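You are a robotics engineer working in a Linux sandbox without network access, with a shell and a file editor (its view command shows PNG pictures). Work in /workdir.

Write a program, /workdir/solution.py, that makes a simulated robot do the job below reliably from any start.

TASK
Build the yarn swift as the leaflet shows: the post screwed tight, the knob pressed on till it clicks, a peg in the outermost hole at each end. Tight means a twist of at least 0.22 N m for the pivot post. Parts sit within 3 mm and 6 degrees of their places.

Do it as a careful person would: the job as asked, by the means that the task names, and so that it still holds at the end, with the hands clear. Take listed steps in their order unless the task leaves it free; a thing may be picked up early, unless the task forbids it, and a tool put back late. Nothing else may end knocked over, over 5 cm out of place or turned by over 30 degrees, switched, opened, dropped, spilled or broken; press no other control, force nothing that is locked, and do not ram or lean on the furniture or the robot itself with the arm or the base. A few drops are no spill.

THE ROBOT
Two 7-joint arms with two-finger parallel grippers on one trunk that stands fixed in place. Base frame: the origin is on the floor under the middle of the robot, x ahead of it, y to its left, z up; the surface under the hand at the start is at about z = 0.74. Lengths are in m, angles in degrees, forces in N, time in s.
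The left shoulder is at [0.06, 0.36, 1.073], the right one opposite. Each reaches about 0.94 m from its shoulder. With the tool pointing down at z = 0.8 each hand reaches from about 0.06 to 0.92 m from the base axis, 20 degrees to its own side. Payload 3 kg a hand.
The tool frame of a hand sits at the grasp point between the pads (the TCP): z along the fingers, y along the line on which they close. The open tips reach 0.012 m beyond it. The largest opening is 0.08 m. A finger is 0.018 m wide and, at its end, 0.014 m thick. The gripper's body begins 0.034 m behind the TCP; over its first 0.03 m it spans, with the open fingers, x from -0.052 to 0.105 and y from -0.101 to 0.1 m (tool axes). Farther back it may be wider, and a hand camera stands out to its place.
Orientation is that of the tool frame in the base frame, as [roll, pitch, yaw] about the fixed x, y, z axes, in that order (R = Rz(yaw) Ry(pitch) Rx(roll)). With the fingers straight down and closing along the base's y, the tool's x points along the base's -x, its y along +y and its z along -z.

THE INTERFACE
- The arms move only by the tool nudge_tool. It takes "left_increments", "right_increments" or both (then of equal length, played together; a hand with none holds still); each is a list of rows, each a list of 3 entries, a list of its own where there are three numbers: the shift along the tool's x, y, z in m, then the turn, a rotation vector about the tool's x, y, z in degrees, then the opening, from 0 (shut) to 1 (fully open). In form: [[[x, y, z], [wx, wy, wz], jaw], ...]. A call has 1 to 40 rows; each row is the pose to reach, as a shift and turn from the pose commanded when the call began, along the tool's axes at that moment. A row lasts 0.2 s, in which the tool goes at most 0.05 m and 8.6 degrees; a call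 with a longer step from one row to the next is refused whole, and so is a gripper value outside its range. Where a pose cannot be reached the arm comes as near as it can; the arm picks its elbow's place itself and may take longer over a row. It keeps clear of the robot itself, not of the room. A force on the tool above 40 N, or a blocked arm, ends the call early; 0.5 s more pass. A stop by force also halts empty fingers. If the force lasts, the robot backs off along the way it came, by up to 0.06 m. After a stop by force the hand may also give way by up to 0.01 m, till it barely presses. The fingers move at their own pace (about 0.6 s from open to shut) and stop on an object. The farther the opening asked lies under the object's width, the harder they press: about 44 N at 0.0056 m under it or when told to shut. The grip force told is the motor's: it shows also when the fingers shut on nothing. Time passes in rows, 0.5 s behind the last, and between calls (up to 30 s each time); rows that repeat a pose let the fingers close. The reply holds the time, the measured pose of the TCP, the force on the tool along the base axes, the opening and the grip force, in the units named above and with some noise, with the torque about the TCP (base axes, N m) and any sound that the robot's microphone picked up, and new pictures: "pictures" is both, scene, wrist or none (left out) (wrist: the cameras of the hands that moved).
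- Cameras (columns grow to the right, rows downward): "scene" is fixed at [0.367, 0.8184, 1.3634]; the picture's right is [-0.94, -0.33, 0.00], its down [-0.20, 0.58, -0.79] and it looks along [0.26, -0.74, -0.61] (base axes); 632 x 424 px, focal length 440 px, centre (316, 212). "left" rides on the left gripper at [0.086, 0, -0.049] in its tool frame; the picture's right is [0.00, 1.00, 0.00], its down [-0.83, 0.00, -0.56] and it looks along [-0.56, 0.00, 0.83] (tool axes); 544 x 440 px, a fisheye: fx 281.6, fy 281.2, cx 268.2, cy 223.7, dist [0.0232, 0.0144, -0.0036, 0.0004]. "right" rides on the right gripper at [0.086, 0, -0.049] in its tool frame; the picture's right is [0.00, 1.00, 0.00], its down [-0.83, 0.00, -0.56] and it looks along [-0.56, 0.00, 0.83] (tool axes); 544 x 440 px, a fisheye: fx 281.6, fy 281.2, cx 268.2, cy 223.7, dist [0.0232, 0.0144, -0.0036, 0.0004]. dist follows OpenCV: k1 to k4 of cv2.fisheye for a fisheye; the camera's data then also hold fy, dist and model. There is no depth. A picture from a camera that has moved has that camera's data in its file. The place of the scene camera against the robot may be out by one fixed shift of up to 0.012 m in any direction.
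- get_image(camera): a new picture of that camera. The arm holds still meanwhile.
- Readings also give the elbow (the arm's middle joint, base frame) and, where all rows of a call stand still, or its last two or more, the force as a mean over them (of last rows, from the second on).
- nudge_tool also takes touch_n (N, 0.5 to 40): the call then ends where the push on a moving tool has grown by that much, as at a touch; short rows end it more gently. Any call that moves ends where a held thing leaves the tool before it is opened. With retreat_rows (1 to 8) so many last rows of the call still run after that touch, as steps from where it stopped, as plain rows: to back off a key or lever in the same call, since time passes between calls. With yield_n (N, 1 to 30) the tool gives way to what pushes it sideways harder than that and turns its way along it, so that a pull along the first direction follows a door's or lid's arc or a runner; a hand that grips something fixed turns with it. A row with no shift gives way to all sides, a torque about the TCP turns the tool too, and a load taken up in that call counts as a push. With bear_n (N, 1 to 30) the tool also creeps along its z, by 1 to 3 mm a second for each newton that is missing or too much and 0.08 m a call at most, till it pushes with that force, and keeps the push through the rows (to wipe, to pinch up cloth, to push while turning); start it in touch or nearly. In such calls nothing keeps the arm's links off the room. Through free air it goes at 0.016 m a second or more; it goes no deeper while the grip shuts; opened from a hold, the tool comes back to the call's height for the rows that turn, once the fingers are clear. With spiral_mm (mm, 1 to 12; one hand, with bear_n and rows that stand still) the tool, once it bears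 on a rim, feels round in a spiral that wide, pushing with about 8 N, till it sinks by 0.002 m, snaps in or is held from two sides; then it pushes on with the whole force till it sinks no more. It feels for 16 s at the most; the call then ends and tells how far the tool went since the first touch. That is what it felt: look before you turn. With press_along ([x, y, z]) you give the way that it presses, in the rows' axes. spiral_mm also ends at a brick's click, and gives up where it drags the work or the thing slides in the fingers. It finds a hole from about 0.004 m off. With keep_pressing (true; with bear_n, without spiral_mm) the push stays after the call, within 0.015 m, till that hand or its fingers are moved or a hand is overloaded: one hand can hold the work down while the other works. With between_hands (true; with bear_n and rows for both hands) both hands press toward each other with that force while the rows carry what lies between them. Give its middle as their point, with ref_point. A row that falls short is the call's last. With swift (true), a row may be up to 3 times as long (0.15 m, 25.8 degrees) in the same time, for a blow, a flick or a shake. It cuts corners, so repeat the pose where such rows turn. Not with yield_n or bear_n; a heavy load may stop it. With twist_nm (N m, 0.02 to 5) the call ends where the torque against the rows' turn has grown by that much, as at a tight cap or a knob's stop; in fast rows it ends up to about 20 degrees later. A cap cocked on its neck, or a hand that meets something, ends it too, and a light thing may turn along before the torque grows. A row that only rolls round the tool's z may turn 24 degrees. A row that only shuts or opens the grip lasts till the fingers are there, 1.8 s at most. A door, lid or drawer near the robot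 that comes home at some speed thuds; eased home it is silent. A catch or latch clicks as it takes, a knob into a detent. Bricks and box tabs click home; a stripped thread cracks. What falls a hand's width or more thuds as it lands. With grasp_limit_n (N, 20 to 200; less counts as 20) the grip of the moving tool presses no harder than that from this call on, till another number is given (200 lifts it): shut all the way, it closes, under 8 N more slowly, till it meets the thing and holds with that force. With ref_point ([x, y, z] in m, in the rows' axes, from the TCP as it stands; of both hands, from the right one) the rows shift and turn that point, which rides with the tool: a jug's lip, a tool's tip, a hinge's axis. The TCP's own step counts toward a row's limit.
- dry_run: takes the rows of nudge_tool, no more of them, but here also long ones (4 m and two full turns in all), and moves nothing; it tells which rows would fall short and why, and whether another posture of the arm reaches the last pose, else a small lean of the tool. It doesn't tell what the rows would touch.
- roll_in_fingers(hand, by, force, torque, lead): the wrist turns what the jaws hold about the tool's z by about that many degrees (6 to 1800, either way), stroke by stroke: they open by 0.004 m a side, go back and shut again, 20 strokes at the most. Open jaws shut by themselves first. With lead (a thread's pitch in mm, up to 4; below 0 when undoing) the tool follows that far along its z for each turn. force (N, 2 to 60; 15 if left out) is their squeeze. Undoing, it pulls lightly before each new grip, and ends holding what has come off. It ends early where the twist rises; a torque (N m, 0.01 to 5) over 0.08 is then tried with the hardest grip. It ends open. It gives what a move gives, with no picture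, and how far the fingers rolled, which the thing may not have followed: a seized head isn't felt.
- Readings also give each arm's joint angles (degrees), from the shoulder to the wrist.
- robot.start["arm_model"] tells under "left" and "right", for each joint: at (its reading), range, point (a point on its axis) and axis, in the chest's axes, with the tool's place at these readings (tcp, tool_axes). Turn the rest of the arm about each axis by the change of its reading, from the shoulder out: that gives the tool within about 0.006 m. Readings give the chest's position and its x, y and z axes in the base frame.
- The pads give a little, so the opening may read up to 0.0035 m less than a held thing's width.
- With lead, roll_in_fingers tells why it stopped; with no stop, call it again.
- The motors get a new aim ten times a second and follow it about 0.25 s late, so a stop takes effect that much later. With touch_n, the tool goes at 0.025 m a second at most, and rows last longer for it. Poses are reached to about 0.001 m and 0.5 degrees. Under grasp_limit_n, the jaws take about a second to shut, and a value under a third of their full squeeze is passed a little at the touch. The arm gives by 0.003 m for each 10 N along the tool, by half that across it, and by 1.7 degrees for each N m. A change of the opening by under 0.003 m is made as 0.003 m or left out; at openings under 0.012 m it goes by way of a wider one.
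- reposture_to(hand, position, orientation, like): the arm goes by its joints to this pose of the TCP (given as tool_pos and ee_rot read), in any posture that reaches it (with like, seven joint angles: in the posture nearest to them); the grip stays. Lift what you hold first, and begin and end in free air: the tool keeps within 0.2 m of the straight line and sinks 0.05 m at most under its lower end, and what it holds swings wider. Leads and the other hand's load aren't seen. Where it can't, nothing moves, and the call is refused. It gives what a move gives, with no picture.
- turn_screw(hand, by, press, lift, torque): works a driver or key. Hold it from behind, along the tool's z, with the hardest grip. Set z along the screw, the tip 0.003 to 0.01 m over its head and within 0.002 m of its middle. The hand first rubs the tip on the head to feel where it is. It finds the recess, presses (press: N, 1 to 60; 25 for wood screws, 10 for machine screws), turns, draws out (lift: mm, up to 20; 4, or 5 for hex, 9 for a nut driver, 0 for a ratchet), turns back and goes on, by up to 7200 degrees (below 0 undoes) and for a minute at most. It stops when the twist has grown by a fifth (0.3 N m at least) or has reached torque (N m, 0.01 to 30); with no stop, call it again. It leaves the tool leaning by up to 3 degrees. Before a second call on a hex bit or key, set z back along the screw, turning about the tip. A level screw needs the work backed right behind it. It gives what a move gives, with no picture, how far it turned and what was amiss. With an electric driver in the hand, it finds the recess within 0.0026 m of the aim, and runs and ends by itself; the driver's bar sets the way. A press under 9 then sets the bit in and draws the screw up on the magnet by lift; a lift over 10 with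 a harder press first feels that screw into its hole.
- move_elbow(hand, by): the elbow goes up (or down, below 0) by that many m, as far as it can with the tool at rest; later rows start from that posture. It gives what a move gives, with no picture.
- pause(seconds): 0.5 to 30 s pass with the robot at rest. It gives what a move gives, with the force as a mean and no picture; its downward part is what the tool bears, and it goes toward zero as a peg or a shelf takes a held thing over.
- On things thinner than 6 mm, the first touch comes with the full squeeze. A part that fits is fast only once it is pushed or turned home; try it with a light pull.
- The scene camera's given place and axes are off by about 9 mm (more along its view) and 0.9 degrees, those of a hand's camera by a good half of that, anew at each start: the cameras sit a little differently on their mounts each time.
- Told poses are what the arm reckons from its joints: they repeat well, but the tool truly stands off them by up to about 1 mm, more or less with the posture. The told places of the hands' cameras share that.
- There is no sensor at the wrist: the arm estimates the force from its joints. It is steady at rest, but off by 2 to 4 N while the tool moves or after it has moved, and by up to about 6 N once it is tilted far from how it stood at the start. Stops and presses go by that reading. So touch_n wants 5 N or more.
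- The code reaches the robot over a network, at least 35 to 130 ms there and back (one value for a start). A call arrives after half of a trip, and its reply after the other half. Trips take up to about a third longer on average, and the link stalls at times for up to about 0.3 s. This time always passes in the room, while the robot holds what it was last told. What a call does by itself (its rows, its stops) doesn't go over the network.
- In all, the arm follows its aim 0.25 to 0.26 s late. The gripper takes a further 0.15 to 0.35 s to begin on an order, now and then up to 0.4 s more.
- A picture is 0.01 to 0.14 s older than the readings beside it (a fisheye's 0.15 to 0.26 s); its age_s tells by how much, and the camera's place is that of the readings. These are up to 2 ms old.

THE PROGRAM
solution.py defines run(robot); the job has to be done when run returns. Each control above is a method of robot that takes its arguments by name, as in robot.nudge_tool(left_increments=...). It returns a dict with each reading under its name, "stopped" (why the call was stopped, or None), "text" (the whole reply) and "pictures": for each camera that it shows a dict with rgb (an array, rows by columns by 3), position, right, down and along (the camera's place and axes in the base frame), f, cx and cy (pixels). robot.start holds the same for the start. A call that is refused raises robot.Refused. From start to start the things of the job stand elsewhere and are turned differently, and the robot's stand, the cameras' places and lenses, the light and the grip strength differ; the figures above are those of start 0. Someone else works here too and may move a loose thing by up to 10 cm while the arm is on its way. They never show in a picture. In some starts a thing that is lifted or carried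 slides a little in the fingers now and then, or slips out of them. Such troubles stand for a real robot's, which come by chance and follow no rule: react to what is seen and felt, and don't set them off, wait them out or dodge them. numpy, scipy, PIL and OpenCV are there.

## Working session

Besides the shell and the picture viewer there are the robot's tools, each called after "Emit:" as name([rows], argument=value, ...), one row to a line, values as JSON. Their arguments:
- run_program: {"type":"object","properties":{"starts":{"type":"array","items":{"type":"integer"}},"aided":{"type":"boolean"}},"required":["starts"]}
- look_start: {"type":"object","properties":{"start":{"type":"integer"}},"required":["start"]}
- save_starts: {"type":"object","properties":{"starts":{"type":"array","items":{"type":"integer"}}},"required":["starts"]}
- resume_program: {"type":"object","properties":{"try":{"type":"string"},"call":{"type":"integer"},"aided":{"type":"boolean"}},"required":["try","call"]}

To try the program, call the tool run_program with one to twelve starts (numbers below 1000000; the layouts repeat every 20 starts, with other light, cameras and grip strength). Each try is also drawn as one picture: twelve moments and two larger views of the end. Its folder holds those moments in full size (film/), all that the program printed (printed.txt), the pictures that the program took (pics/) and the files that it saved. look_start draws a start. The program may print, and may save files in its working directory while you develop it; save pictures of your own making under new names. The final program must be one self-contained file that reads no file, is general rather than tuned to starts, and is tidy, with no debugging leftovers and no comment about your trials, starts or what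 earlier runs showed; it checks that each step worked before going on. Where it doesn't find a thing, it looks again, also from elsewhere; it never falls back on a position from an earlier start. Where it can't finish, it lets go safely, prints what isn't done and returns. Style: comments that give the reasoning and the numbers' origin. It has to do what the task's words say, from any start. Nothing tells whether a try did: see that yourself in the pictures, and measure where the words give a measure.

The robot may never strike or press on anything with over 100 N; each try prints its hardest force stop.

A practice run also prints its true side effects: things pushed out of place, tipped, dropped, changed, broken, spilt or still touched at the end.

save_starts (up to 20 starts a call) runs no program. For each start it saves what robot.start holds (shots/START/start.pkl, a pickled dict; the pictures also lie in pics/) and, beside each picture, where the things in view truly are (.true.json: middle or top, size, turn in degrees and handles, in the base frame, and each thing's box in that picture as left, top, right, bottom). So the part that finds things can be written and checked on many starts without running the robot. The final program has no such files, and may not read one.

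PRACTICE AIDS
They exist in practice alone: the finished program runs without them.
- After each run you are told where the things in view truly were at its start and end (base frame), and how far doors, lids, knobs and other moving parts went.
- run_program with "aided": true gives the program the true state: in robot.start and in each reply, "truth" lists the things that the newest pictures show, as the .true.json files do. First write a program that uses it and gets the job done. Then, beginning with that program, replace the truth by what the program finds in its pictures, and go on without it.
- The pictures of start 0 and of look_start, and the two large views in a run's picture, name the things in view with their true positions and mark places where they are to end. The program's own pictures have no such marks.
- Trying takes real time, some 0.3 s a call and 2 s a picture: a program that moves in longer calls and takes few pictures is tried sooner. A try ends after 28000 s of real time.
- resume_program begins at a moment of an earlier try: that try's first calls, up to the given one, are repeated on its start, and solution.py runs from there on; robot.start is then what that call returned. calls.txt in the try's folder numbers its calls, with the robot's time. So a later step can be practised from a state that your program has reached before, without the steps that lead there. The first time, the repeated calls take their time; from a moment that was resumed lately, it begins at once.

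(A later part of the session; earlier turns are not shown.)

Emit:
run_program(starts=[60,79,69,70,71,72,74,76,77,78], aided=true)

```text
start 60: the program ran to its end; ended at 1398 s after 613 calls; force stops 0; side effects: none; picture: runs/028_start60/film.png
truly, at the start (base frame, m): studded foot bar middle [0.704, 0.068, 0.758], turned -109.0 degrees; cross foot middle [0.64, 0.278, 0.76], turned -25.0 degrees; bearing collar middle [0.507, -0.187, 0.751], turned -97.0 degrees; notched arm middle [0.726, 0.469, 0.762], turned -8.0 degrees; notched arm middle [0.717, 0.402, 0.762], turned -8.0 degrees; yarn peg middle [0.657, -0.199, 0.803], turned -97.0 degrees; yarn peg middle [0.651, -0.243, 0.803], turned -97.0 degrees; yarn peg middle [0.645, -0.288, 0.803], turned -97.0 degrees; yarn peg middle [0.639, -0.333, 0.803], turned -97.0 degrees; pivot post middle [0.556, -0.314, 0.792], turned -97.0 degrees; axle knob middle [0.499, -0.246, 0.76], turned -97.0 degrees; blue peg tray middle [0.569, -0.255, 0.751], turned -97.0 degrees; blue arm tray middle [0.716, 0.398, 0.746], turned -98.0 degrees
truly, at the end (base frame, m): studded foot bar middle [0.643, 0.054, 0.758], turned -110.0 degrees; cross foot middle [0.642, 0.054, 0.752], turned -20.0 degrees; notched arm middle [0.642, 0.053, 0.834], turned 71.0 degrees; notched arm middle [0.642, 0.054, 0.834], turned -19.0 degrees; yarn peg middle [0.589, -0.1, 0.883], turned -8.0 degrees; yarn peg middle [0.489, 0.108, 0.883], turned -97.0 degrees; yarn peg middle [0.796, 0.0, 0.883], turned -104.0 degrees; yarn peg middle [0.696, 0.207, 0.883], turned -121.0 degrees; pivot post middle [0.643, 0.054, 0.81], turned 38.0 degrees; axle knob middle [0.643, 0.054, 0.86], turned -33.0 degrees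; blue arm tray middle [0.716, 0.398, 0.746], turned -98.0 degrees
[102] standing the post on the stud: dropped on purpose
[145] standing the post on the stud: the post is not where it was
[364] putting on the upper arm: the left hand did not get to its place (stopped in row 6 (left hand): the held thing left the tool; the commanded pose is now the measured one)
[432] putting on the knob: dropped on purpose
[555] putting in a peg: dropped on purpose
[613] The swift is built.

start 79: the program ran to its end; ended at 1226 s after 554 calls; force stops 0; side effects: none; picture: runs/028_start79/film.png
truly, at the start (base frame, m): studded foot bar middle [0.57, 0.127, 0.758], turned -61.0 degrees; cross foot middle [0.418, 0.2, 0.759], turned -68.0 degrees; bearing collar middle [0.516, -0.205, 0.751], turned -49.0 degrees; notched arm middle [0.425, 0.568, 0.749], turned 19.0 degrees; notched arm middle [0.472, 0.395, 0.762], turned 23.0 degrees; yarn peg middle [0.625, -0.102, 0.803], turned -49.0 degrees; yarn peg middle [0.654, -0.136, 0.803], turned -49.0 degrees; yarn peg middle [0.683, -0.17, 0.803], turned -49.0 degrees; yarn peg middle [0.713, -0.204, 0.803], turned -49.0 degrees; pivot post middle [0.643, -0.254, 0.792], turned -49.0 degrees; axle knob middle [0.555, -0.25, 0.76], turned -49.0 degrees; blue peg tray middle [0.608, -0.205, 0.751], turned -49.0 degrees; blue arm tray middle [0.473, 0.391, 0.746], turned -67.0 degrees; yarn swift leaflet middle [0.904, 0.202, 0.873], turned -79.0 degrees
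truly, at the end (base frame, m): studded foot bar middle [0.57, 0.126, 0.758], turned -62.0 degrees; cross foot middle [0.57, 0.126, 0.752], turned -151.0 degrees; notched arm middle [0.569, 0.126, 0.834], turned -61.0 degrees; notched arm middle [0.57, 0.126, 0.834], turned 29.0 degrees; yarn peg middle [0.713, 0.205, 0.883], turned -58.0 degrees; yarn peg middle [0.427, 0.047, 0.883], turned 109.0 degrees; yarn peg middle [0.648, -0.017, 0.883], turned -52.0 degrees; yarn peg middle [0.491, 0.269, 0.883], turned -48.0 degrees; pivot post middle [0.57, 0.126, 0.81], turned 39.0 degrees; axle knob middle [0.57, 0.126, 0.86], turned 61.0 degrees; blue arm tray middle [0.473, 0.391, 0.746], turned -67.0 degrees
[84] standing the post on the stud: dropped on purpose
[368] putting on the knob: dropped on purpose
[467] putting in a peg: dropped on purpose
[554] The swift is built.

start 69: the program ran to its end; ended at 895 s after 398 calls; force stops 0; side effects: ys knob is still touched; picture: runs/028_start69/film.png
truly, at the start (base frame, m): studded foot bar middle [0.479, 0.105, 0.758], turned -101.0 degrees; cross foot middle [0.458, 0.303, 0.764], turned -159.0 degrees; bearing collar middle [0.419, -0.184, 0.751], turned -75.0 degrees; notched arm middle [0.432, 0.525, 0.749], turned -164.0 degrees; notched arm middle [0.449, 0.396, 0.762], turned 15.0 degrees; yarn peg middle [0.562, -0.139, 0.803], turned -75.0 degrees; yarn peg middle [0.573, -0.183, 0.803], turned -75.0 degrees; yarn peg middle [0.585, -0.226, 0.803], turned -75.0 degrees; yarn peg middle [0.596, -0.27, 0.803], turned -75.0 degrees; pivot post middle [0.512, -0.284, 0.792], turned -75.0 degrees; axle knob middle [0.434, -0.242, 0.76], turned -75.0 degrees; blue peg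 tray middle [0.502, -0.224, 0.751], turned -75.0 degrees; yarn swift leaflet middle [0.832, 0.133, 0.873], turned -79.0 degrees; blue arm tray middle [0.45, 0.392, 0.746], turned -75.0 degrees
truly, at the end (base frame, m): studded foot bar middle [0.476, 0.105, 0.758], turned -102.0 degrees; cross foot middle [0.476, 0.105, 0.752], turned 167.0 degrees; bearing collar middle [0.476, 0.105, 0.819], turned -73.0 degrees; notched arm middle [0.476, 0.105, 0.834], turned 77.0 degrees; notched arm middle [0.476, 0.105, 0.834], turned -13.0 degrees; yarn peg middle [0.562, -0.139, 0.803], turned -75.0 degrees; yarn peg middle [0.573, -0.183, 0.803], turned -75.0 degrees; yarn peg middle [0.585, -0.226, 0.803], turned -75.0 degrees; yarn peg middle [0.596, -0.27, 0.803], turned -75.0 degrees; pivot post middle [0.476, 0.105, 0.81], turned -82.0 degrees; axle knob middle [0.461, -0.158, 1.034], turned -49.0 degrees; blue peg tray middle [0.502, -0.224, 0.751], turned -75.0 degrees; blue arm tray middle [0.45, 0.392, 0.746], turned -75.0 degrees
[79] standing the post on the stud: dropped on purpose
[220] putting on the collar: the fingers missed the collar
[351] putting on the knob: dropped on purpose
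[388] putting on the knob: there is no room to put the knob down
[390] putting on the knob: there is no room to put the knob down
[392] putting on the knob: there is no room to put the knob down
[394] putting on the knob: there is no room to put the knob down
[396] putting on the knob: there is no room to put the knob down
[398] clearing the hands: there is no room to put the knob down
[398] Not done: putting on the knob; pressing the knob on; putting in a peg; putting in a peg; putting in a peg; putting in a peg; looking the swift over

start 70: the program ran to its end; ended at 1070 s after 499 calls; force stops 0; side effects: none; picture: runs/028_start70/film.png
truly, at the start (base frame, m): studded foot bar middle [0.734, 0.08, 0.758], turned -106.0 degrees; cross foot middle [0.68, 0.186, 0.758], turned -101.0 degrees; bearing collar middle [0.559, -0.191, 0.751], turned -117.0 degrees; notched arm middle [0.857, 0.333, 0.762], turned -10.0 degrees; notched arm middle [0.819, 0.398, 0.762], turned -7.0 degrees; yarn peg middle [0.696, -0.252, 0.803], turned -117.0 degrees; yarn peg middle [0.676, -0.292, 0.803], turned -117.0 degrees; yarn peg middle [0.656, -0.332, 0.803], turned -117.0 degrees; yarn peg middle [0.636, -0.372, 0.803], turned -117.0 degrees; pivot post middle [0.563, -0.327, 0.792], turned -117.0 degrees; axle knob middle [0.532, -0.244, 0.76], turned -117.0 degrees; blue peg tray middle [0.595, -0.276, 0.751], turned -117.0 degrees; blue arm tray middle [0.819, 0.394, 0.746], turned -97.0 degrees
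truly, at the end (base frame, m): studded foot bar middle [0.67, -0.012, 0.758], turned -143.0 degrees; cross foot middle [0.67, -0.012, 0.752], turned 128.0 degrees; bearing collar middle [0.67, -0.012, 0.819], turned -112.0 degrees; notched arm middle [0.67, -0.012, 0.834], turned 38.0 degrees; notched arm middle [0.67, -0.012, 0.834], turned -52.0 degrees; yarn peg middle [0.57, 0.117, 0.883], turned -122.0 degrees; yarn peg middle [0.541, -0.113, 0.883], turned -70.0 degrees; yarn peg middle [0.77, -0.14, 0.883], turned -139.0 degrees; yarn peg middle [0.798, 0.088, 0.883], turned -161.0 degrees; pivot post middle [0.67, -0.012, 0.81], turned -135.0 degrees; axle knob middle [0.67, -0.012, 0.86], turned -119.0 degrees
[99] standing the post on the stud: dropped on purpose
[333] putting on the knob: dropped on purpose
[423] putting in a peg: dropped on purpose
[499] The swift is built.

start 71: the program ran to its end; ended at 1170 s after 517 calls; force stops 0; side effects: none; picture: runs/028_start71/film.png
truly, at the start (base frame, m): studded foot bar middle [0.645, 0.054, 0.758], turned -121.0 degrees; cross foot middle [0.779, 0.078, 0.751], turned 66.0 degrees; bearing collar middle [0.496, -0.172, 0.751], turned -131.0 degrees; notched arm middle [0.761, 0.499, 0.749], turned -9.0 degrees; notched arm middle [0.695, 0.357, 0.762], turned -14.0 degrees; yarn peg middle [0.614, -0.264, 0.803], turned -131.0 degrees; yarn peg middle [0.585, -0.298, 0.803], turned -131.0 degrees; yarn peg middle [0.555, -0.332, 0.803], turned -131.0 degrees; yarn peg middle [0.526, -0.366, 0.803], turned -131.0 degrees; pivot post middle [0.467, -0.305, 0.792], turned -131.0 degrees; axle knob middle [0.457, -0.217, 0.76], turned -131.0 degrees; blue peg tray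 middle [0.51, -0.263, 0.751], turned -131.0 degrees; blue arm tray middle [0.694, 0.353, 0.746], turned -104.0 degrees; yarn swift leaflet middle [0.934, -0.081, 0.873], turned -97.0 degrees
truly, at the end (base frame, m): studded foot bar middle [0.644, 0.055, 0.758], turned -121.0 degrees; cross foot middle [0.644, 0.054, 0.752], turned 149.0 degrees; bearing collar middle [0.644, 0.055, 0.819], turned -127.0 degrees; notched arm middle [0.644, 0.054, 0.834], turned 59.0 degrees; notched arm middle [0.644, 0.055, 0.834], turned -31.0 degrees; yarn peg middle [0.729, 0.193, 0.883], turned -139.0 degrees; yarn peg middle [0.559, -0.085, 0.883], turned -60.0 degrees; yarn peg middle [0.504, 0.139, 0.883], turned -135.0 degrees; yarn peg middle [0.784, -0.03, 0.883], turned -134.0 degrees; pivot post middle [0.644, 0.055, 0.81], turned -82.0 degrees; axle knob middle [0.644, 0.055, 0.86], turned 118.0 degrees; blue arm tray middle [0.694, 0.353, 0.746], turned -104.0 degrees
[86] standing the post on the stud: dropped on purpose
[331] putting on the knob: dropped on purpose
[457] putting in a peg: dropped on purpose
[517] The swift is built.

start 72: the program ran to its end; ended at 1031 s after 459 calls; force stops 0; side effects: ys knob is still touched; picture: runs/028_start72/film.png
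truly, at the start (base frame, m): studded foot bar middle [0.552, 0.051, 0.758], turned -74.0 degrees; cross foot middle [0.666, 0.145, 0.751], turned -85.0 degrees; bearing collar middle [0.452, -0.244, 0.751], turned -62.0 degrees; notched arm middle [0.6, 0.555, 0.757], turned -20.0 degrees; notched arm middle [0.576, 0.406, 0.762], turned 0.0 degrees; yarn peg middle [0.581, -0.167, 0.803], turned -62.0 degrees; yarn peg middle [0.602, -0.206, 0.803], turned -62.0 degrees; yarn peg middle [0.623, -0.246, 0.803], turned -62.0 degrees; yarn peg middle [0.644, -0.286, 0.803], turned -62.0 degrees; pivot post middle [0.566, -0.319, 0.792], turned -62.0 degrees; axle knob middle [0.48, -0.297, 0.76], turned -62.0 degrees; blue peg tray middle [0.542, -0.264, 0.751], turned -62.0 degrees; yarn swift leaflet middle [0.918, 0.1, 0.873], turned -90.0 degrees; blue arm tray middle [0.576, 0.402, 0.746], turned -90.0 degrees
truly, at the end (base frame, m): studded foot bar middle [0.548, 0.052, 0.758], turned -73.0 degrees; cross foot middle [0.548, 0.052, 0.752], turned -164.0 degrees; bearing collar middle [0.549, 0.052, 0.819], turned -57.0 degrees; notched arm middle [0.548, 0.052, 0.834], turned -74.0 degrees; notched arm middle [0.548, 0.052, 0.834], turned 17.0 degrees; yarn peg middle [0.581, -0.167, 0.803], turned -62.0 degrees; yarn peg middle [0.602, -0.206, 0.803], turned -62.0 degrees; yarn peg middle [0.623, -0.246, 0.803], turned -62.0 degrees; yarn peg middle [0.644, -0.286, 0.803], turned -62.0 degrees; pivot post middle [0.548, 0.052, 0.81], turned 125.0 degrees; axle knob middle [0.497, -0.343, 0.984], turned 150.0 degrees; blue peg tray middle [0.542, -0.264, 0.751], turned -62.0 degrees; blue arm tray middle [0.576, 0.402, 0.746], turned -90.0 degrees
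[82] standing the post on the stud: dropped on purpose
[385] putting on the knob: dropped on purpose
[416] putting on the knob: the left hand did not get to its place (it fell short)
[451] putting on the knob: there is no room to put the knob down
[453] putting on the knob: there is no room to put the knob down
[455] putting on the knob: there is no room to put the knob down
[457] putting on the knob: there is no room to put the knob down
[459] clearing the hands: there is no room to put the knob down
[459] Not done: putting on the knob; pressing the knob on; putting in a peg; putting in a peg; putting in a peg; putting in a peg; looking the swift over

start 74: the program ran to its end; ended at 1157 s after 545 calls; force stops 0; side effects: none; picture: runs/028_start74/film.png
truly, at the start (base frame, m): studded foot bar middle [0.613, 0.071, 0.758], turned -100.0 degrees; cross foot middle [0.611, 0.324, 0.762], turned 144.0 degrees; bearing collar middle [0.473, -0.174, 0.751], turned -98.0 degrees; notched arm middle [0.736, 0.469, 0.762], turned -22.0 degrees; notched arm middle [0.711, 0.405, 0.762], turned -22.0 degrees; yarn peg middle [0.623, -0.186, 0.803], turned -98.0 degrees; yarn peg middle [0.617, -0.231, 0.803], turned -98.0 degrees; yarn peg middle [0.611, -0.275, 0.803], turned -98.0 degrees; yarn peg middle [0.605, -0.32, 0.803], turned -98.0 degrees; pivot post middle [0.522, -0.301, 0.792], turned -98.0 degrees; axle knob middle [0.465, -0.233, 0.76], turned -98.0 degrees; blue peg tray middle [0.535, -0.242, 0.751], turned -98.0 degrees; blue arm tray middle [0.709, 0.402, 0.746], turned -112.0 degrees
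truly, at the end (base frame, m): studded foot bar middle [0.612, 0.072, 0.758], turned -101.0 degrees; cross foot middle [0.612, 0.072, 0.752], turned 169.0 degrees; notched arm middle [0.611, 0.072, 0.834], turned -101.0 degrees; notched arm middle [0.611, 0.072, 0.834], turned -11.0 degrees; yarn peg middle [0.641, 0.232, 0.883], turned -101.0 degrees; yarn peg middle [0.581, -0.089, 0.883], turned 157.0 degrees; yarn peg middle [0.451, 0.103, 0.883], turned -101.0 degrees; yarn peg middle [0.772, 0.041, 0.883], turned -89.0 degrees; pivot post middle [0.612, 0.072, 0.81], turned -100.0 degrees; axle knob middle [0.612, 0.072, 0.86], turned -13.0 degrees; blue arm tray middle [0.709, 0.402, 0.746], turned -112.0 degrees
[80] standing the post on the stud: dropped on purpose
[229] putting on the collar: the right hand did not get to its place (it fell short)
[348] putting on the knob: dropped on purpose
[475] putting in a peg: dropped on purpose
[545] The swift is built.

start 76: the program ran to its end; ended at 1117 s after 528 calls; force stops 0; side effects: none; picture: runs/028_start76/film.png
truly, at the start (base frame, m): studded foot bar middle [0.564, 0.057, 0.758], turned -101.0 degrees; cross foot middle [0.7, 0.256, 0.763], turned 9.0 degrees; bearing collar middle [0.451, -0.235, 0.751], turned -80.0 degrees; notched arm middle [0.616, 0.511, 0.758], turned 164.0 degrees; notched arm middle [0.64, 0.374, 0.762], turned -8.0 degrees; yarn peg middle [0.598, -0.202, 0.803], turned -80.0 degrees; yarn peg middle [0.606, -0.246, 0.803], turned -80.0 degrees; yarn peg middle [0.614, -0.29, 0.803], turned -80.0 degrees; yarn peg middle [0.621, -0.335, 0.803], turned -80.0 degrees; pivot post middle [0.536, -0.342, 0.792], turned -80.0 degrees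; axle knob middle [0.462, -0.294, 0.76], turned -80.0 degrees; blue peg tray middle [0.531, -0.282, 0.751], turned -80.0 degrees; blue arm tray middle [0.639, 0.37, 0.746], turned -98.0 degrees
truly, at the end (base frame, m): studded foot bar middle [0.564, 0.057, 0.758], turned -104.0 degrees; cross foot middle [0.564, 0.057, 0.752], turned -13.0 degrees; notched arm middle [0.563, 0.057, 0.834], turned 77.0 degrees; notched arm middle [0.563, 0.057, 0.834], turned -13.0 degrees; yarn peg middle [0.601, 0.216, 0.883], turned -59.0 degrees; yarn peg middle [0.722, 0.02, 0.883], turned -73.0 degrees; yarn peg middle [0.526, -0.102, 0.883], turned -97.0 degrees; yarn peg middle [0.404, 0.093, 0.883], turned -80.0 degrees; pivot post middle [0.564, 0.057, 0.81], turned -80.0 degrees; axle knob middle [0.564, 0.057, 0.86], turned 33.0 degrees; blue arm tray middle [0.639, 0.37, 0.746], turned -98.0 degrees
[80] standing the post on the stud: dropped on purpose
[303] putting on the knob: dropped on purpose
[363] pressing the knob on: the right hand did not get to its place (it fell short)
[464] putting in a peg: dropped on purpose
[528] The swift is built.

start 77: the program ran to its end; ended at 1367 s after 601 calls; force stops 0; side effects: none; picture: runs/028_start77/film.png
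truly, at the start (base frame, m): studded foot bar middle [0.733, -0.009, 0.758], turned -118.0 degrees; cross foot middle [0.636, 0.162, 0.759], turned 91.0 degrees; bearing collar middle [0.49, -0.211, 0.751], turned -93.0 degrees; notched arm middle [0.821, 0.5, 0.758], turned 134.0 degrees; notched arm middle [0.785, 0.342, 0.762], turned -14.0 degrees; yarn peg middle [0.64, -0.21, 0.803], turned -93.0 degrees; yarn peg middle [0.638, -0.255, 0.803], turned -93.0 degrees; yarn peg middle [0.636, -0.3, 0.803], turned -93.0 degrees; yarn peg middle [0.634, -0.345, 0.803], turned -93.0 degrees; pivot post middle [0.549, -0.334, 0.792], turned -93.0 degrees; axle knob middle [0.487, -0.271, 0.76], turned -93.0 degrees; blue peg tray middle [0.557, -0.274, 0.751], turned -93.0 degrees; blue arm tray middle [0.784, 0.338, 0.746], turned -104.0 degrees
truly, at the end (base frame, m): studded foot bar middle [0.674, -0.006, 0.758], turned -135.0 degrees; cross foot middle [0.674, -0.007, 0.752], turned 135.0 degrees; bearing collar middle [0.674, -0.007, 0.819], turned -98.0 degrees; notched arm middle [0.674, -0.006, 0.834], turned 45.0 degrees; notched arm middle [0.674, -0.007, 0.834], turned -45.0 degrees; yarn peg middle [0.559, 0.11, 0.883], turned -90.0 degrees; yarn peg middle [0.558, -0.121, 0.883], turned -106.0 degrees; yarn peg middle [0.788, -0.123, 0.883], turned -88.0 degrees; yarn peg middle [0.79, 0.108, 0.883], turned -24.0 degrees; pivot post middle [0.674, -0.006, 0.81], turned 28.0 degrees; axle knob middle [0.674, -0.006, 0.86], turned -15.0 degrees
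[100] standing the post on the stud: dropped on purpose
[338] putting on the knob: dropped on purpose
[413] putting in a peg: dropped on purpose
[430] putting in a peg: the right hand did not get to its place (it fell short)
[452] putting in a peg: the peg is not where it was
[552] putting in a peg: the peg is not where it was
[601] The swift is built.

start 78: the program ran to its end; ended at 1111 s after 509 calls; force stops 0; side effects: none; picture: runs/028_start78/film.png
truly, at the start (base frame, m): studded foot bar middle [0.631, 0.016, 0.758], turned -79.0 degrees; cross foot middle [0.661, 0.541, 0.756], turned 171.0 degrees; bearing collar middle [0.415, -0.213, 0.751], turned -85.0 degrees; notched arm middle [0.707, 0.471, 0.762], turned -9.0 degrees; notched arm middle [0.697, 0.404, 0.762], turned -9.0 degrees; yarn peg middle [0.564, -0.194, 0.803], turned -85.0 degrees; yarn peg middle [0.568, -0.239, 0.803], turned -85.0 degrees; yarn peg middle [0.571, -0.283, 0.803], turned -85.0 degrees; yarn peg middle [0.575, -0.328, 0.803], turned -85.0 degrees; pivot post middle [0.49, -0.328, 0.792], turned -85.0 degrees; axle knob middle [0.42, -0.273, 0.76], turned -85.0 degrees; blue peg tray middle [0.49, -0.267, 0.751], turned -85.0 degrees; blue arm tray middle [0.696, 0.4, 0.746], turned -99.0 degrees
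truly, at the end (base frame, m): studded foot bar middle [0.629, 0.018, 0.758], turned -82.0 degrees; cross foot middle [0.629, 0.018, 0.752], turned -172.0 degrees; bearing collar middle [0.629, 0.018, 0.819], turned -83.0 degrees; notched arm middle [0.629, 0.018, 0.834], turned -81.0 degrees; notched arm middle [0.629, 0.018, 0.834], turned 8.0 degrees; yarn peg middle [0.468, -0.006, 0.883], turned 58.0 degrees; yarn peg middle [0.654, -0.143, 0.883], turned -97.0 degrees; yarn peg middle [0.605, 0.179, 0.883], turned -97.0 degrees; yarn peg middle [0.79, 0.042, 0.883], turned -106.0 degrees; pivot post middle [0.629, 0.018, 0.81], turned -97.0 degrees; axle knob middle [0.629, 0.018, 0.86], turned 1.0 degrees; blue arm tray middle [0.696, 0.4, 0.746], turned -99.0 degrees
[80] standing the post on the stud: dropped on purpose
[303] putting on the knob: dropped on purpose
[386] putting in a peg: dropped on purpose
[509] The swift is built.
```

```bash
cd /workdir && ls && ls dev && wc -l dev/p*.py && ls runs 2>/dev/null | tail -20
```

```text
data
dev
dev_v1
dev_v2
pics
runs
shots
solution.py
start0
v
cmp.py
dbg.py
e1.py
e10.py
e11.py
e2.py
e3.py
e4.py
e5.py
e6.py
e7.py
e8.py
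e9.py
env.py
inject.py
lay.py
lib0.py
mk.sh
mont.py
p1_geom.py
p2_shapes.py
p3_fit.py
p4_find.py
p5_arm.py
p6_bench.py
p7_job.py
runlib.py
show.py
state.py
sub.py
t10.py
t11.py
t12.py
t13.py
t14.py
t15.py
t16.py
t17.py
t18.py
t19.py
t2.py
t20.py
t21.py
t22.py
t23.py
t24.py
t3.py
t4.py
t5.py
t6.py
t7.py
t8.py
t9.py
t_meas.py
trace.py
   88 dev/p1_geom.py
  211 dev/p2_shapes.py
  230 dev/p3_fit.py
  136 dev/p4_find.py
  161 dev/p5_arm.py
  381 dev/p6_bench.py
  444 dev/p7_job.py
 1651 total
027_start62
027_start63
027_start64
027_start65
027_start66
027_start67
027_start68
027_start73
027_start75
027_start79
028_start60
028_start69
028_start70
028_start71
028_start72
028_start74
028_start76
028_start77
028_start78
028_start79
```

```bash
cd /workdir && cat dev/p1_geom.py dev/p2_shapes.py
```

```text
from collections import namedtuple
from contextlib import suppress
from copy import copy
from functools import cached_property, partial
from itertools import chain, product

import cv2
import numpy as np
from scipy.ndimage import binary_fill_holes
from scipy.spatial.transform import Rotation


class Setback(Exception):
    """Something went wrong that a new look and another attempt may mend."""


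# ----------------------------------------------------------------------------- frames

X, Y, Z = np.eye(3)
DOWN = np.diag([-1.0, 1.0, -1.0])        # tool axes with the fingers down and the camera on the robot's side


def turn(vector):
    """Rotation matrix of a rotation vector in degrees."""
    return Rotation.from_rotvec(vector, degrees=True).as_matrix()


def turn_vector(matrix):
    return Rotation.from_matrix(matrix).as_rotvec(degrees=True)


def unit(v):
    return v / np.linalg.norm(v, axis=-1, keepdims=True)


def heading(v):
    return np.degrees(np.arctan2(v[1], v[0]))


def level(angle):
    """Level unit vector with that heading."""
    return turn(angle * Z)[:, 0]


def wrap(angle, period=360.0):
    return (angle + period / 2) % period - period / 2


def angle_between(a, b):
    return np.degrees(np.arctan2(np.linalg.norm(np.cross(a, b)), a @ b))


def swing(a, b):
    """The smallest rotation that takes direction a to direction b."""
    axis = np.cross(a, b)
    return turn(axis / (np.linalg.norm(axis) + 1e-12) * angle_between(a, b))


class Pose:
    """A rigid placement: position p and axes R (as columns)."""

    def __init__(self, p=(0, 0, 0), R=np.eye(3)):
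        self.p, self.R = np.array(p, float), np.array(R, float)

    def __matmul__(self, other):
        return Pose(self.p + self.R @ other.p, self.R @ other.R)

    def __call__(self, points):
        return np.asarray(points, float) @ self.R.T + self.p

    def inverse(self):
        return Pose(-self.R.T @ self.p, self.R.T)

    def shifted(self, by):
        return Pose(self.p + by, self.R)

    def raised(self, by):
        return self.shifted(by * Z)

    def at_height(self, z):
        return self.raised(z - self.p[2])

    def turned(self, R, about):
        return Pose(about + R @ (self.p - about), R @ self.R)


def flat(p, yaw=0.0):
    return Pose(p, turn(yaw * Z))


# ----------------------------------------------------------------------------- shapes of the parts

MM = 0.001
OUTLINE, CREASE, BORE, STEEL = range(4)   # kinds of edge; each is searched for in its own way

# Colours as (middle, spread) of log(red / green), log(green / blue) and log(green), all relative to the grey table.
PALE = (0.17, 0.31, -0.05), (0.11, 0.16, 0.55)
DARK = (0.31, 0.16, -1.0), (0.18, 0.2, 0.7)
BRASS = (0.25, 0.75, -0.5), (0.18, 0.33, 0.9)
RED = (0.95, 0.0, -1.0), (0.42, 0.3, 1.0)
BLUE = (-0.25, -0.28, -0.5), (0.17, 0.19, 1.2)
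GREY = (0.0, 0.0, -0.1), (0.09, 0.09, 0.6)
PAPER = (0.0, 0.0, 0.45), (0.1, 0.1, 0.3)


def ring(radius, count):
    a = (np.arange(count) + 0.5) * 2 * np.pi / count
    out = np.column_stack([np.cos(a), np.sin(a), np.zeros(count)])
    return out * radius, out, np.cross(Z, out)


def grid(*axes):
    return np.stack(np.meshgrid(*axes, indexing="ij"), -1)


def box_skin(low, high, spacing):
    """Points on the surface of a box."""
    points = grid(*[np.linspace(a, b, int((b - a) / spacing) + 2) for a, b in zip(low, high)]).reshape(-1, 3)
    return points[np.any(np.isclose(points, low) | np.isclose(points, high), axis=1)]


def boxes_mm(*spans):
    """Boxes from their (x0, x1, y0, y1, z0, z1) in mm."""
    return [tuple(np.sort(np.reshape(span, (3, 2)), axis=1).T * MM) for span in spans]


class Shape:
    """Sharp edges are kept as samples: point, tangent and the normals of the two faces that meet there."""

    def __init__(self, colour):
        self.colour = colour
        self.sharp = [np.zeros((0, 3))] * 4 + [np.zeros(0, int)]
        self.cones = []       # (r0, z0, r1, z1, kind): bands of a turned body, whose outline depends on the eye
        self.boxes = []       # (low corner, high corner)
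        self.profiles = []    # (z, r) of turned bodies

    def add_sharp(self, points, tangent, normal_a, normal_b, kind):
        new = [np.broadcast_to(v, points.shape) for v in (points, tangent, normal_a, normal_b)]
        self.sharp = [np.concatenate(pair) for pair in zip(self.sharp, new + [np.full(len(points), kind)])]

    def add_line(self, a, b, normal_a, normal_b, spacing):
        count = max(1, int(np.linalg.norm(b - a) / spacing))
        points = a + np.outer((np.arange(count) + 0.5) / count, b - a)
        self.add_sharp(points, unit(b - a), normal_a, normal_b, OUTLINE)

    def add_turned(self, profile, kind=OUTLINE):
        """A body of revolution about z; the profile is (radius, height) in mm from the foot up."""
        profile = np.array(profile, float) * MM
        closed = np.vstack([[0, profile[0, 1]], profile, [0, profile[-1, 1]]])
        steps = unit(np.diff(closed, axis=0))
        normals = np.column_stack([steps[:, 1], -steps[:, 0]])
        for (r, z), below, above in zip(profile, normals, normals[1:]):
            if below[0] * above[1] - below[1] * above[0] > 0.05:     # only convex rims can be part of the outline
                points, out, tangent = ring(r, max(12, int(2 * np.pi * r / (2.5 * MM))))
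                self.add_sharp(points + z * Z, tangent, out * below[0] + below[1] * Z, out * above[0] + above[1] * Z, kind)
        self.cones += [(*a, *b, kind) for a, b in zip(profile, profile[1:]) if b[1] - a[1] > 1.4 * MM]
        self.profiles.append((profile[:, 1], profile[:, 0]))

    def add_bore(self, centre, side):
        """The two rims of a bore's chamfer; `side` is the way it opens (+-1)."""
        points, out, tangent = ring(BORE_RADIUS, 18)
        chamfer = unit(side * Z - out)
        self.add_sharp(centre + points + BORE_CHAMFER * out, tangent, chamfer, side * Z, BORE)
        self.add_sharp(centre + points - BORE_CHAMFER * side * Z, tangent, -out, chamfer, BORE)

    def holds(self, points, margin=0.0):
        """Which points lie inside the shape grown by `margin`."""
        hit = np.zeros(points.shape[:-1], bool)
        for low, high in self.boxes:
            hit |= np.all((points > low - margin) & (points < high + margin), axis=-1)
        for z, r in self.profiles:
            hit |= ((points[..., 2] > z[0] - margin) & (points[..., 2] < z[-1] + margin)
                    & (np.hypot(points[..., 0], points[..., 1]) < np.interp(points[..., 2], z, r) + margin))
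        return hit

    @cached_property
    def skin(self):
        """Points on the surface, closer together than a finger is thick."""
        points = [box_skin(low, high, 8 * MM) for low, high in self.boxes]
        for z, r in self.profiles:
            points += [ring(np.interp(h, z, r), 12)[0] + h * Z for h in np.union1d(z, np.arange(z[0], z[-1], 8 * MM))]
            points += [ring(share * r[end], 12)[0] + z[end] * Z for end in (0, -1) for share in (0.2, 0.6)]
        return np.concatenate(points)

    @cached_property
    def bounds(self):
        return self.skin.min(0), self.skin.max(0)

    def edges(self, eye):
        """Points, tangents, outward directions and kinds of the edges that face an eye (in the shape's frame)."""
        points, tangents, a, b, kinds = self.sharp
        to_eye = unit(eye - points)
        fa, fb = np.sum(a * to_eye, 1), np.sum(b * to_eye, 1)
        outline = (np.maximum(fa, fb) > 0.03) & (np.minimum(fa, fb) < 0.03)
        crease = (kinds == OUTLINE) & (np.minimum(fa, fb) > 0.3) & (np.sum(a * b, 1) < 0.3)
        # A bore's dark mouth is bounded by the chamfer's inner rim, or by its outer rim where that hides the chamfer.
        mouth = (to_eye[:, 2] * np.sign(b[:, 2]) > 0.45) & (fb > 0.03) & (outline | (a[:, 2] == 0))
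        keep = np.where(kinds == BORE, mouth, outline | crease)
        found = [(points[keep], tangents[keep], (a + b * outline[:, None])[keep], np.where(crease, CREASE, kinds)[keep])]
        rho, azimuth = np.hypot(eye[0], eye[1]) + 1e-9, np.arctan2(eye[1], eye[0])
        for r0, z0, r1, z1, kind in self.cones:
            slope = (r1 - r0) / (z1 - z0)
            cosine = (r0 + slope * (eye[2] - z0)) / rho      # where the band's surface is edge-on to the eye
            if abs(cosine) < 0.9:
                count = max(1, int((z1 - z0) / (2.5 * MM)))
                t = ((np.arange(count) + 0.5) / count)[:, None]
                for side in (-1, 1):
                    out = level(np.degrees(azimuth + side * np.arccos(cosine)))
                    on = out * (r0 + t * (r1 - r0)) + Z * (z0 + t * (z1 - z0))
                    found.append((on, np.tile(unit(out * slope + Z), (count, 1)), np.tile(out - slope * Z, (count, 1)), np.full(count, kind)))
        return [np.concatenate(column) for column in zip(*found)]


def notched_bar(colour, length, width, height, notch_side, holes):
    """A bar along x with a half-depth lap notch as wide as itself; its frame is at the middle of its top face."""
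    shape = Shape(colour)
    l, w, h, n, c = length / 2, width / 2, height, width / 2 + NOTCH_PLAY, NOTCH_CHAMFER
    side_view = np.array([(-l, -h), (l, -h), (l, 0), (n + c, 0), (n, -c), (n, -h / 2), (-n, -h / 2), (-n, -c), (-n - c, 0), (-l, 0)])
    if notch_side < 0:
        side_view = (side_view * [1, -1] - [0, h])[::-1]
    corners = np.column_stack([side_view[:, 0], np.zeros(len(side_view)), side_view[:, 1]])
    steps = unit(np.roll(corners, -1, 0) - corners)
    normals = np.cross(Y, steps)
    for i, corner in enumerate(corners):
        following = corners[(i + 1) % len(corners)]
        if np.linalg.norm(following - corner) > 2 * c:
            for side in (-1, 1):
                shape.add_line(corner + side * w * Y, following + side * w * Y, normals[i], side * Y, 5 * MM)
        if normals[i - 1] @ steps[i] < 0:      # convex
            shape.add_line(corner - w * Y, corner + w * Y, normals[i - 1], normals[i], 3 * MM)
    web = (-h, -h / 2) if notch_side > 0 else (-h / 2, 0)
    shape.boxes = [(np.array(low), np.array(high)) for low, high in
                   [((-l, -w, -h), (-n, w, 0)), ((n, -w, -h), (l, w, 0)), ((-l, -w, web[0]), (l, w, web[1]))]]
    for x in holes:
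        for side, z in zip((-1, 1), web if x == 0 else (-h, 0)):
            shape.add_bore(np.array([x, 0, z]), side)
    shape.length, shape.width, shape.height = length, width, height
    return shape


def turned(colour, profile, steel=None, bore=False):
    """A part turned about z; its frame is at the middle of its foot."""
    shape = Shape(colour)
    shape.add_turned(profile)
    if steel:
        shape.add_turned(steel, STEEL)
    shape.height = max(z[-1] for z, _ in shape.profiles)
    shape.width = 2 * max(r for r, _ in profile) * MM
    if bore:
        shape.add_bore(shape.height * Z, 1)
    return shape


def tray(length, width, *fittings):
    """A tray with a 5 mm floor and a 13 mm rim; its frame is at the middle of its underside. Sizes in mm."""
    shape = Shape(BLUE)
    l, w = length / 2, width / 2
    shape.boxes = boxes_mm((-l, l, -w, w, 0, 5), (-l, l, -w, 5 - w, 0, 13), (-l, l, w - 5, w, 0, 13),
                           (-l, 5 - l, -w, w, 0, 13), (l - 5, l, -w, w, 0, 13), *fittings)
    for out, far, half in ((X, l, w), (-X, l, w), (Y, w, l), (-Y, w, l)):
        along = np.cross(Z, out) * (half - 15)       # the corners are rounded
        for z, face in ((0, -Z), (13, Z)):
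            shape.add_line((out * far - along + z * Z) * MM, (out * far + along + z * Z) * MM, out, face, 10 * MM)
    shape.fittings = np.concatenate([box_skin(low, high, 8 * MM) for low, high in boxes_mm(*fittings)])
    return shape


def finger_boxes(opening):
    """Pads and the flaring fingers above them, in the tool frame."""
    h = opening / 2 / MM
    return boxes_mm(*[(-x, x, side * (h + inner), side * (h + outer), top, end) for side in (-1, 1)
                      for x, inner, outer, top, end in ((9, 0, 16, 3, TIP / MM), (9, 0, 21, -9, 3), (11, 4, 27, -34, -9))])


# The hand in the tool frame, from the data sheet and pictures: palm, camera, its strut, a plug on the far side, the wrist.
TIP = 12 * MM
HAND_BOXES = boxes_mm((-22, 22, -101, 101, -50, -34), (-32, 32, -104, 104, -105, -50), (60, 112, -24, 24, -95, -34),
                      (0, 125, -24, 24, -125, -60), (-58, -22, -35, 35, -90, -42), (-60, 60, -60, 60, -270, -105))

# All sizes were measured in calibrated close-ups of the kit.
BORE_RADIUS, BORE_CHAMFER = 4.2 * MM, 1.5 * MM
NOTCH_PLAY, NOTCH_CHAMFER, RUBBER_FEET = 0.4 * MM, 2 * MM, 3 * MM
ARM_HOLES = np.array([-165, -130, -95, 0, 95, 130, 165]) * MM
STUD_BAR = notched_bar(DARK, 240 * MM, 36 * MM, 20 * MM, 1, [])
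STUD_BAR.add_turned([(4, -10), (4, 13), (3, 14)], STEEL)
CROSS_FOOT = notched_bar(DARK, 240 * MM, 36 * MM, 20 * MM, -1, [0])
LOWER_ARM = notched_bar(PALE, 360 * MM, 30 * MM, 18 * MM, 1, ARM_HOLES)
UPPER_ARM = notched_bar(PALE, 360 * MM, 30 * MM, 18 * MM, -1, ARM_HOLES)
POST = turned(PALE, [(17, 0), (17, 40), (13, 50)], steel=[(3.9, 50), (3.9, 92), (2.4, 94)])
COLLAR = turned(BRASS, [(16, 0), (16, 12)], bore=True)
KNOB = turned(RED, [(11.7, 0), (11.7, 15), (13.7, 20), (13.2, 26), (7.7, 31)])
PEG = turned(DARK, [(2.4, 0), (3.9, 1.5), (3.9, 16), (8.8, 16), (8.8, 20), (6.25, 28), (6.25, 92), (8.8, 100), (8.7, 105), (5.3, 112)])
BARS = STUD_BAR, CROSS_FOOT, LOWER_ARM, UPPER_ARM
ARM_TRAY = tray(380, 230, (-94, -86, -100, 100, 5, 13), (86, 94, -100, 100, 5, 13))      # with its two rails
PEG_TRAY = tray(250, 230, (67, 93, -83, 83, 5, 23))                                      # with the peg rack
LEAFLET = Shape(PAPER)       # an A3 sheet on its long edge, leaning back by 27 degrees onto a prop: a flight of steps
LEAFLET.boxes = boxes_mm(*[(z / 2, z / 2 + 16, -210, 210, z, z + 27) for z in range(0, 265, 27)])
LEAFLET_FOOT = Shape(PAPER)  # the strip of table that it hides, by which it is found
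LEAFLET_FOOT.boxes = boxes_mm((0, 40, -210, 210, 0, 8))
```

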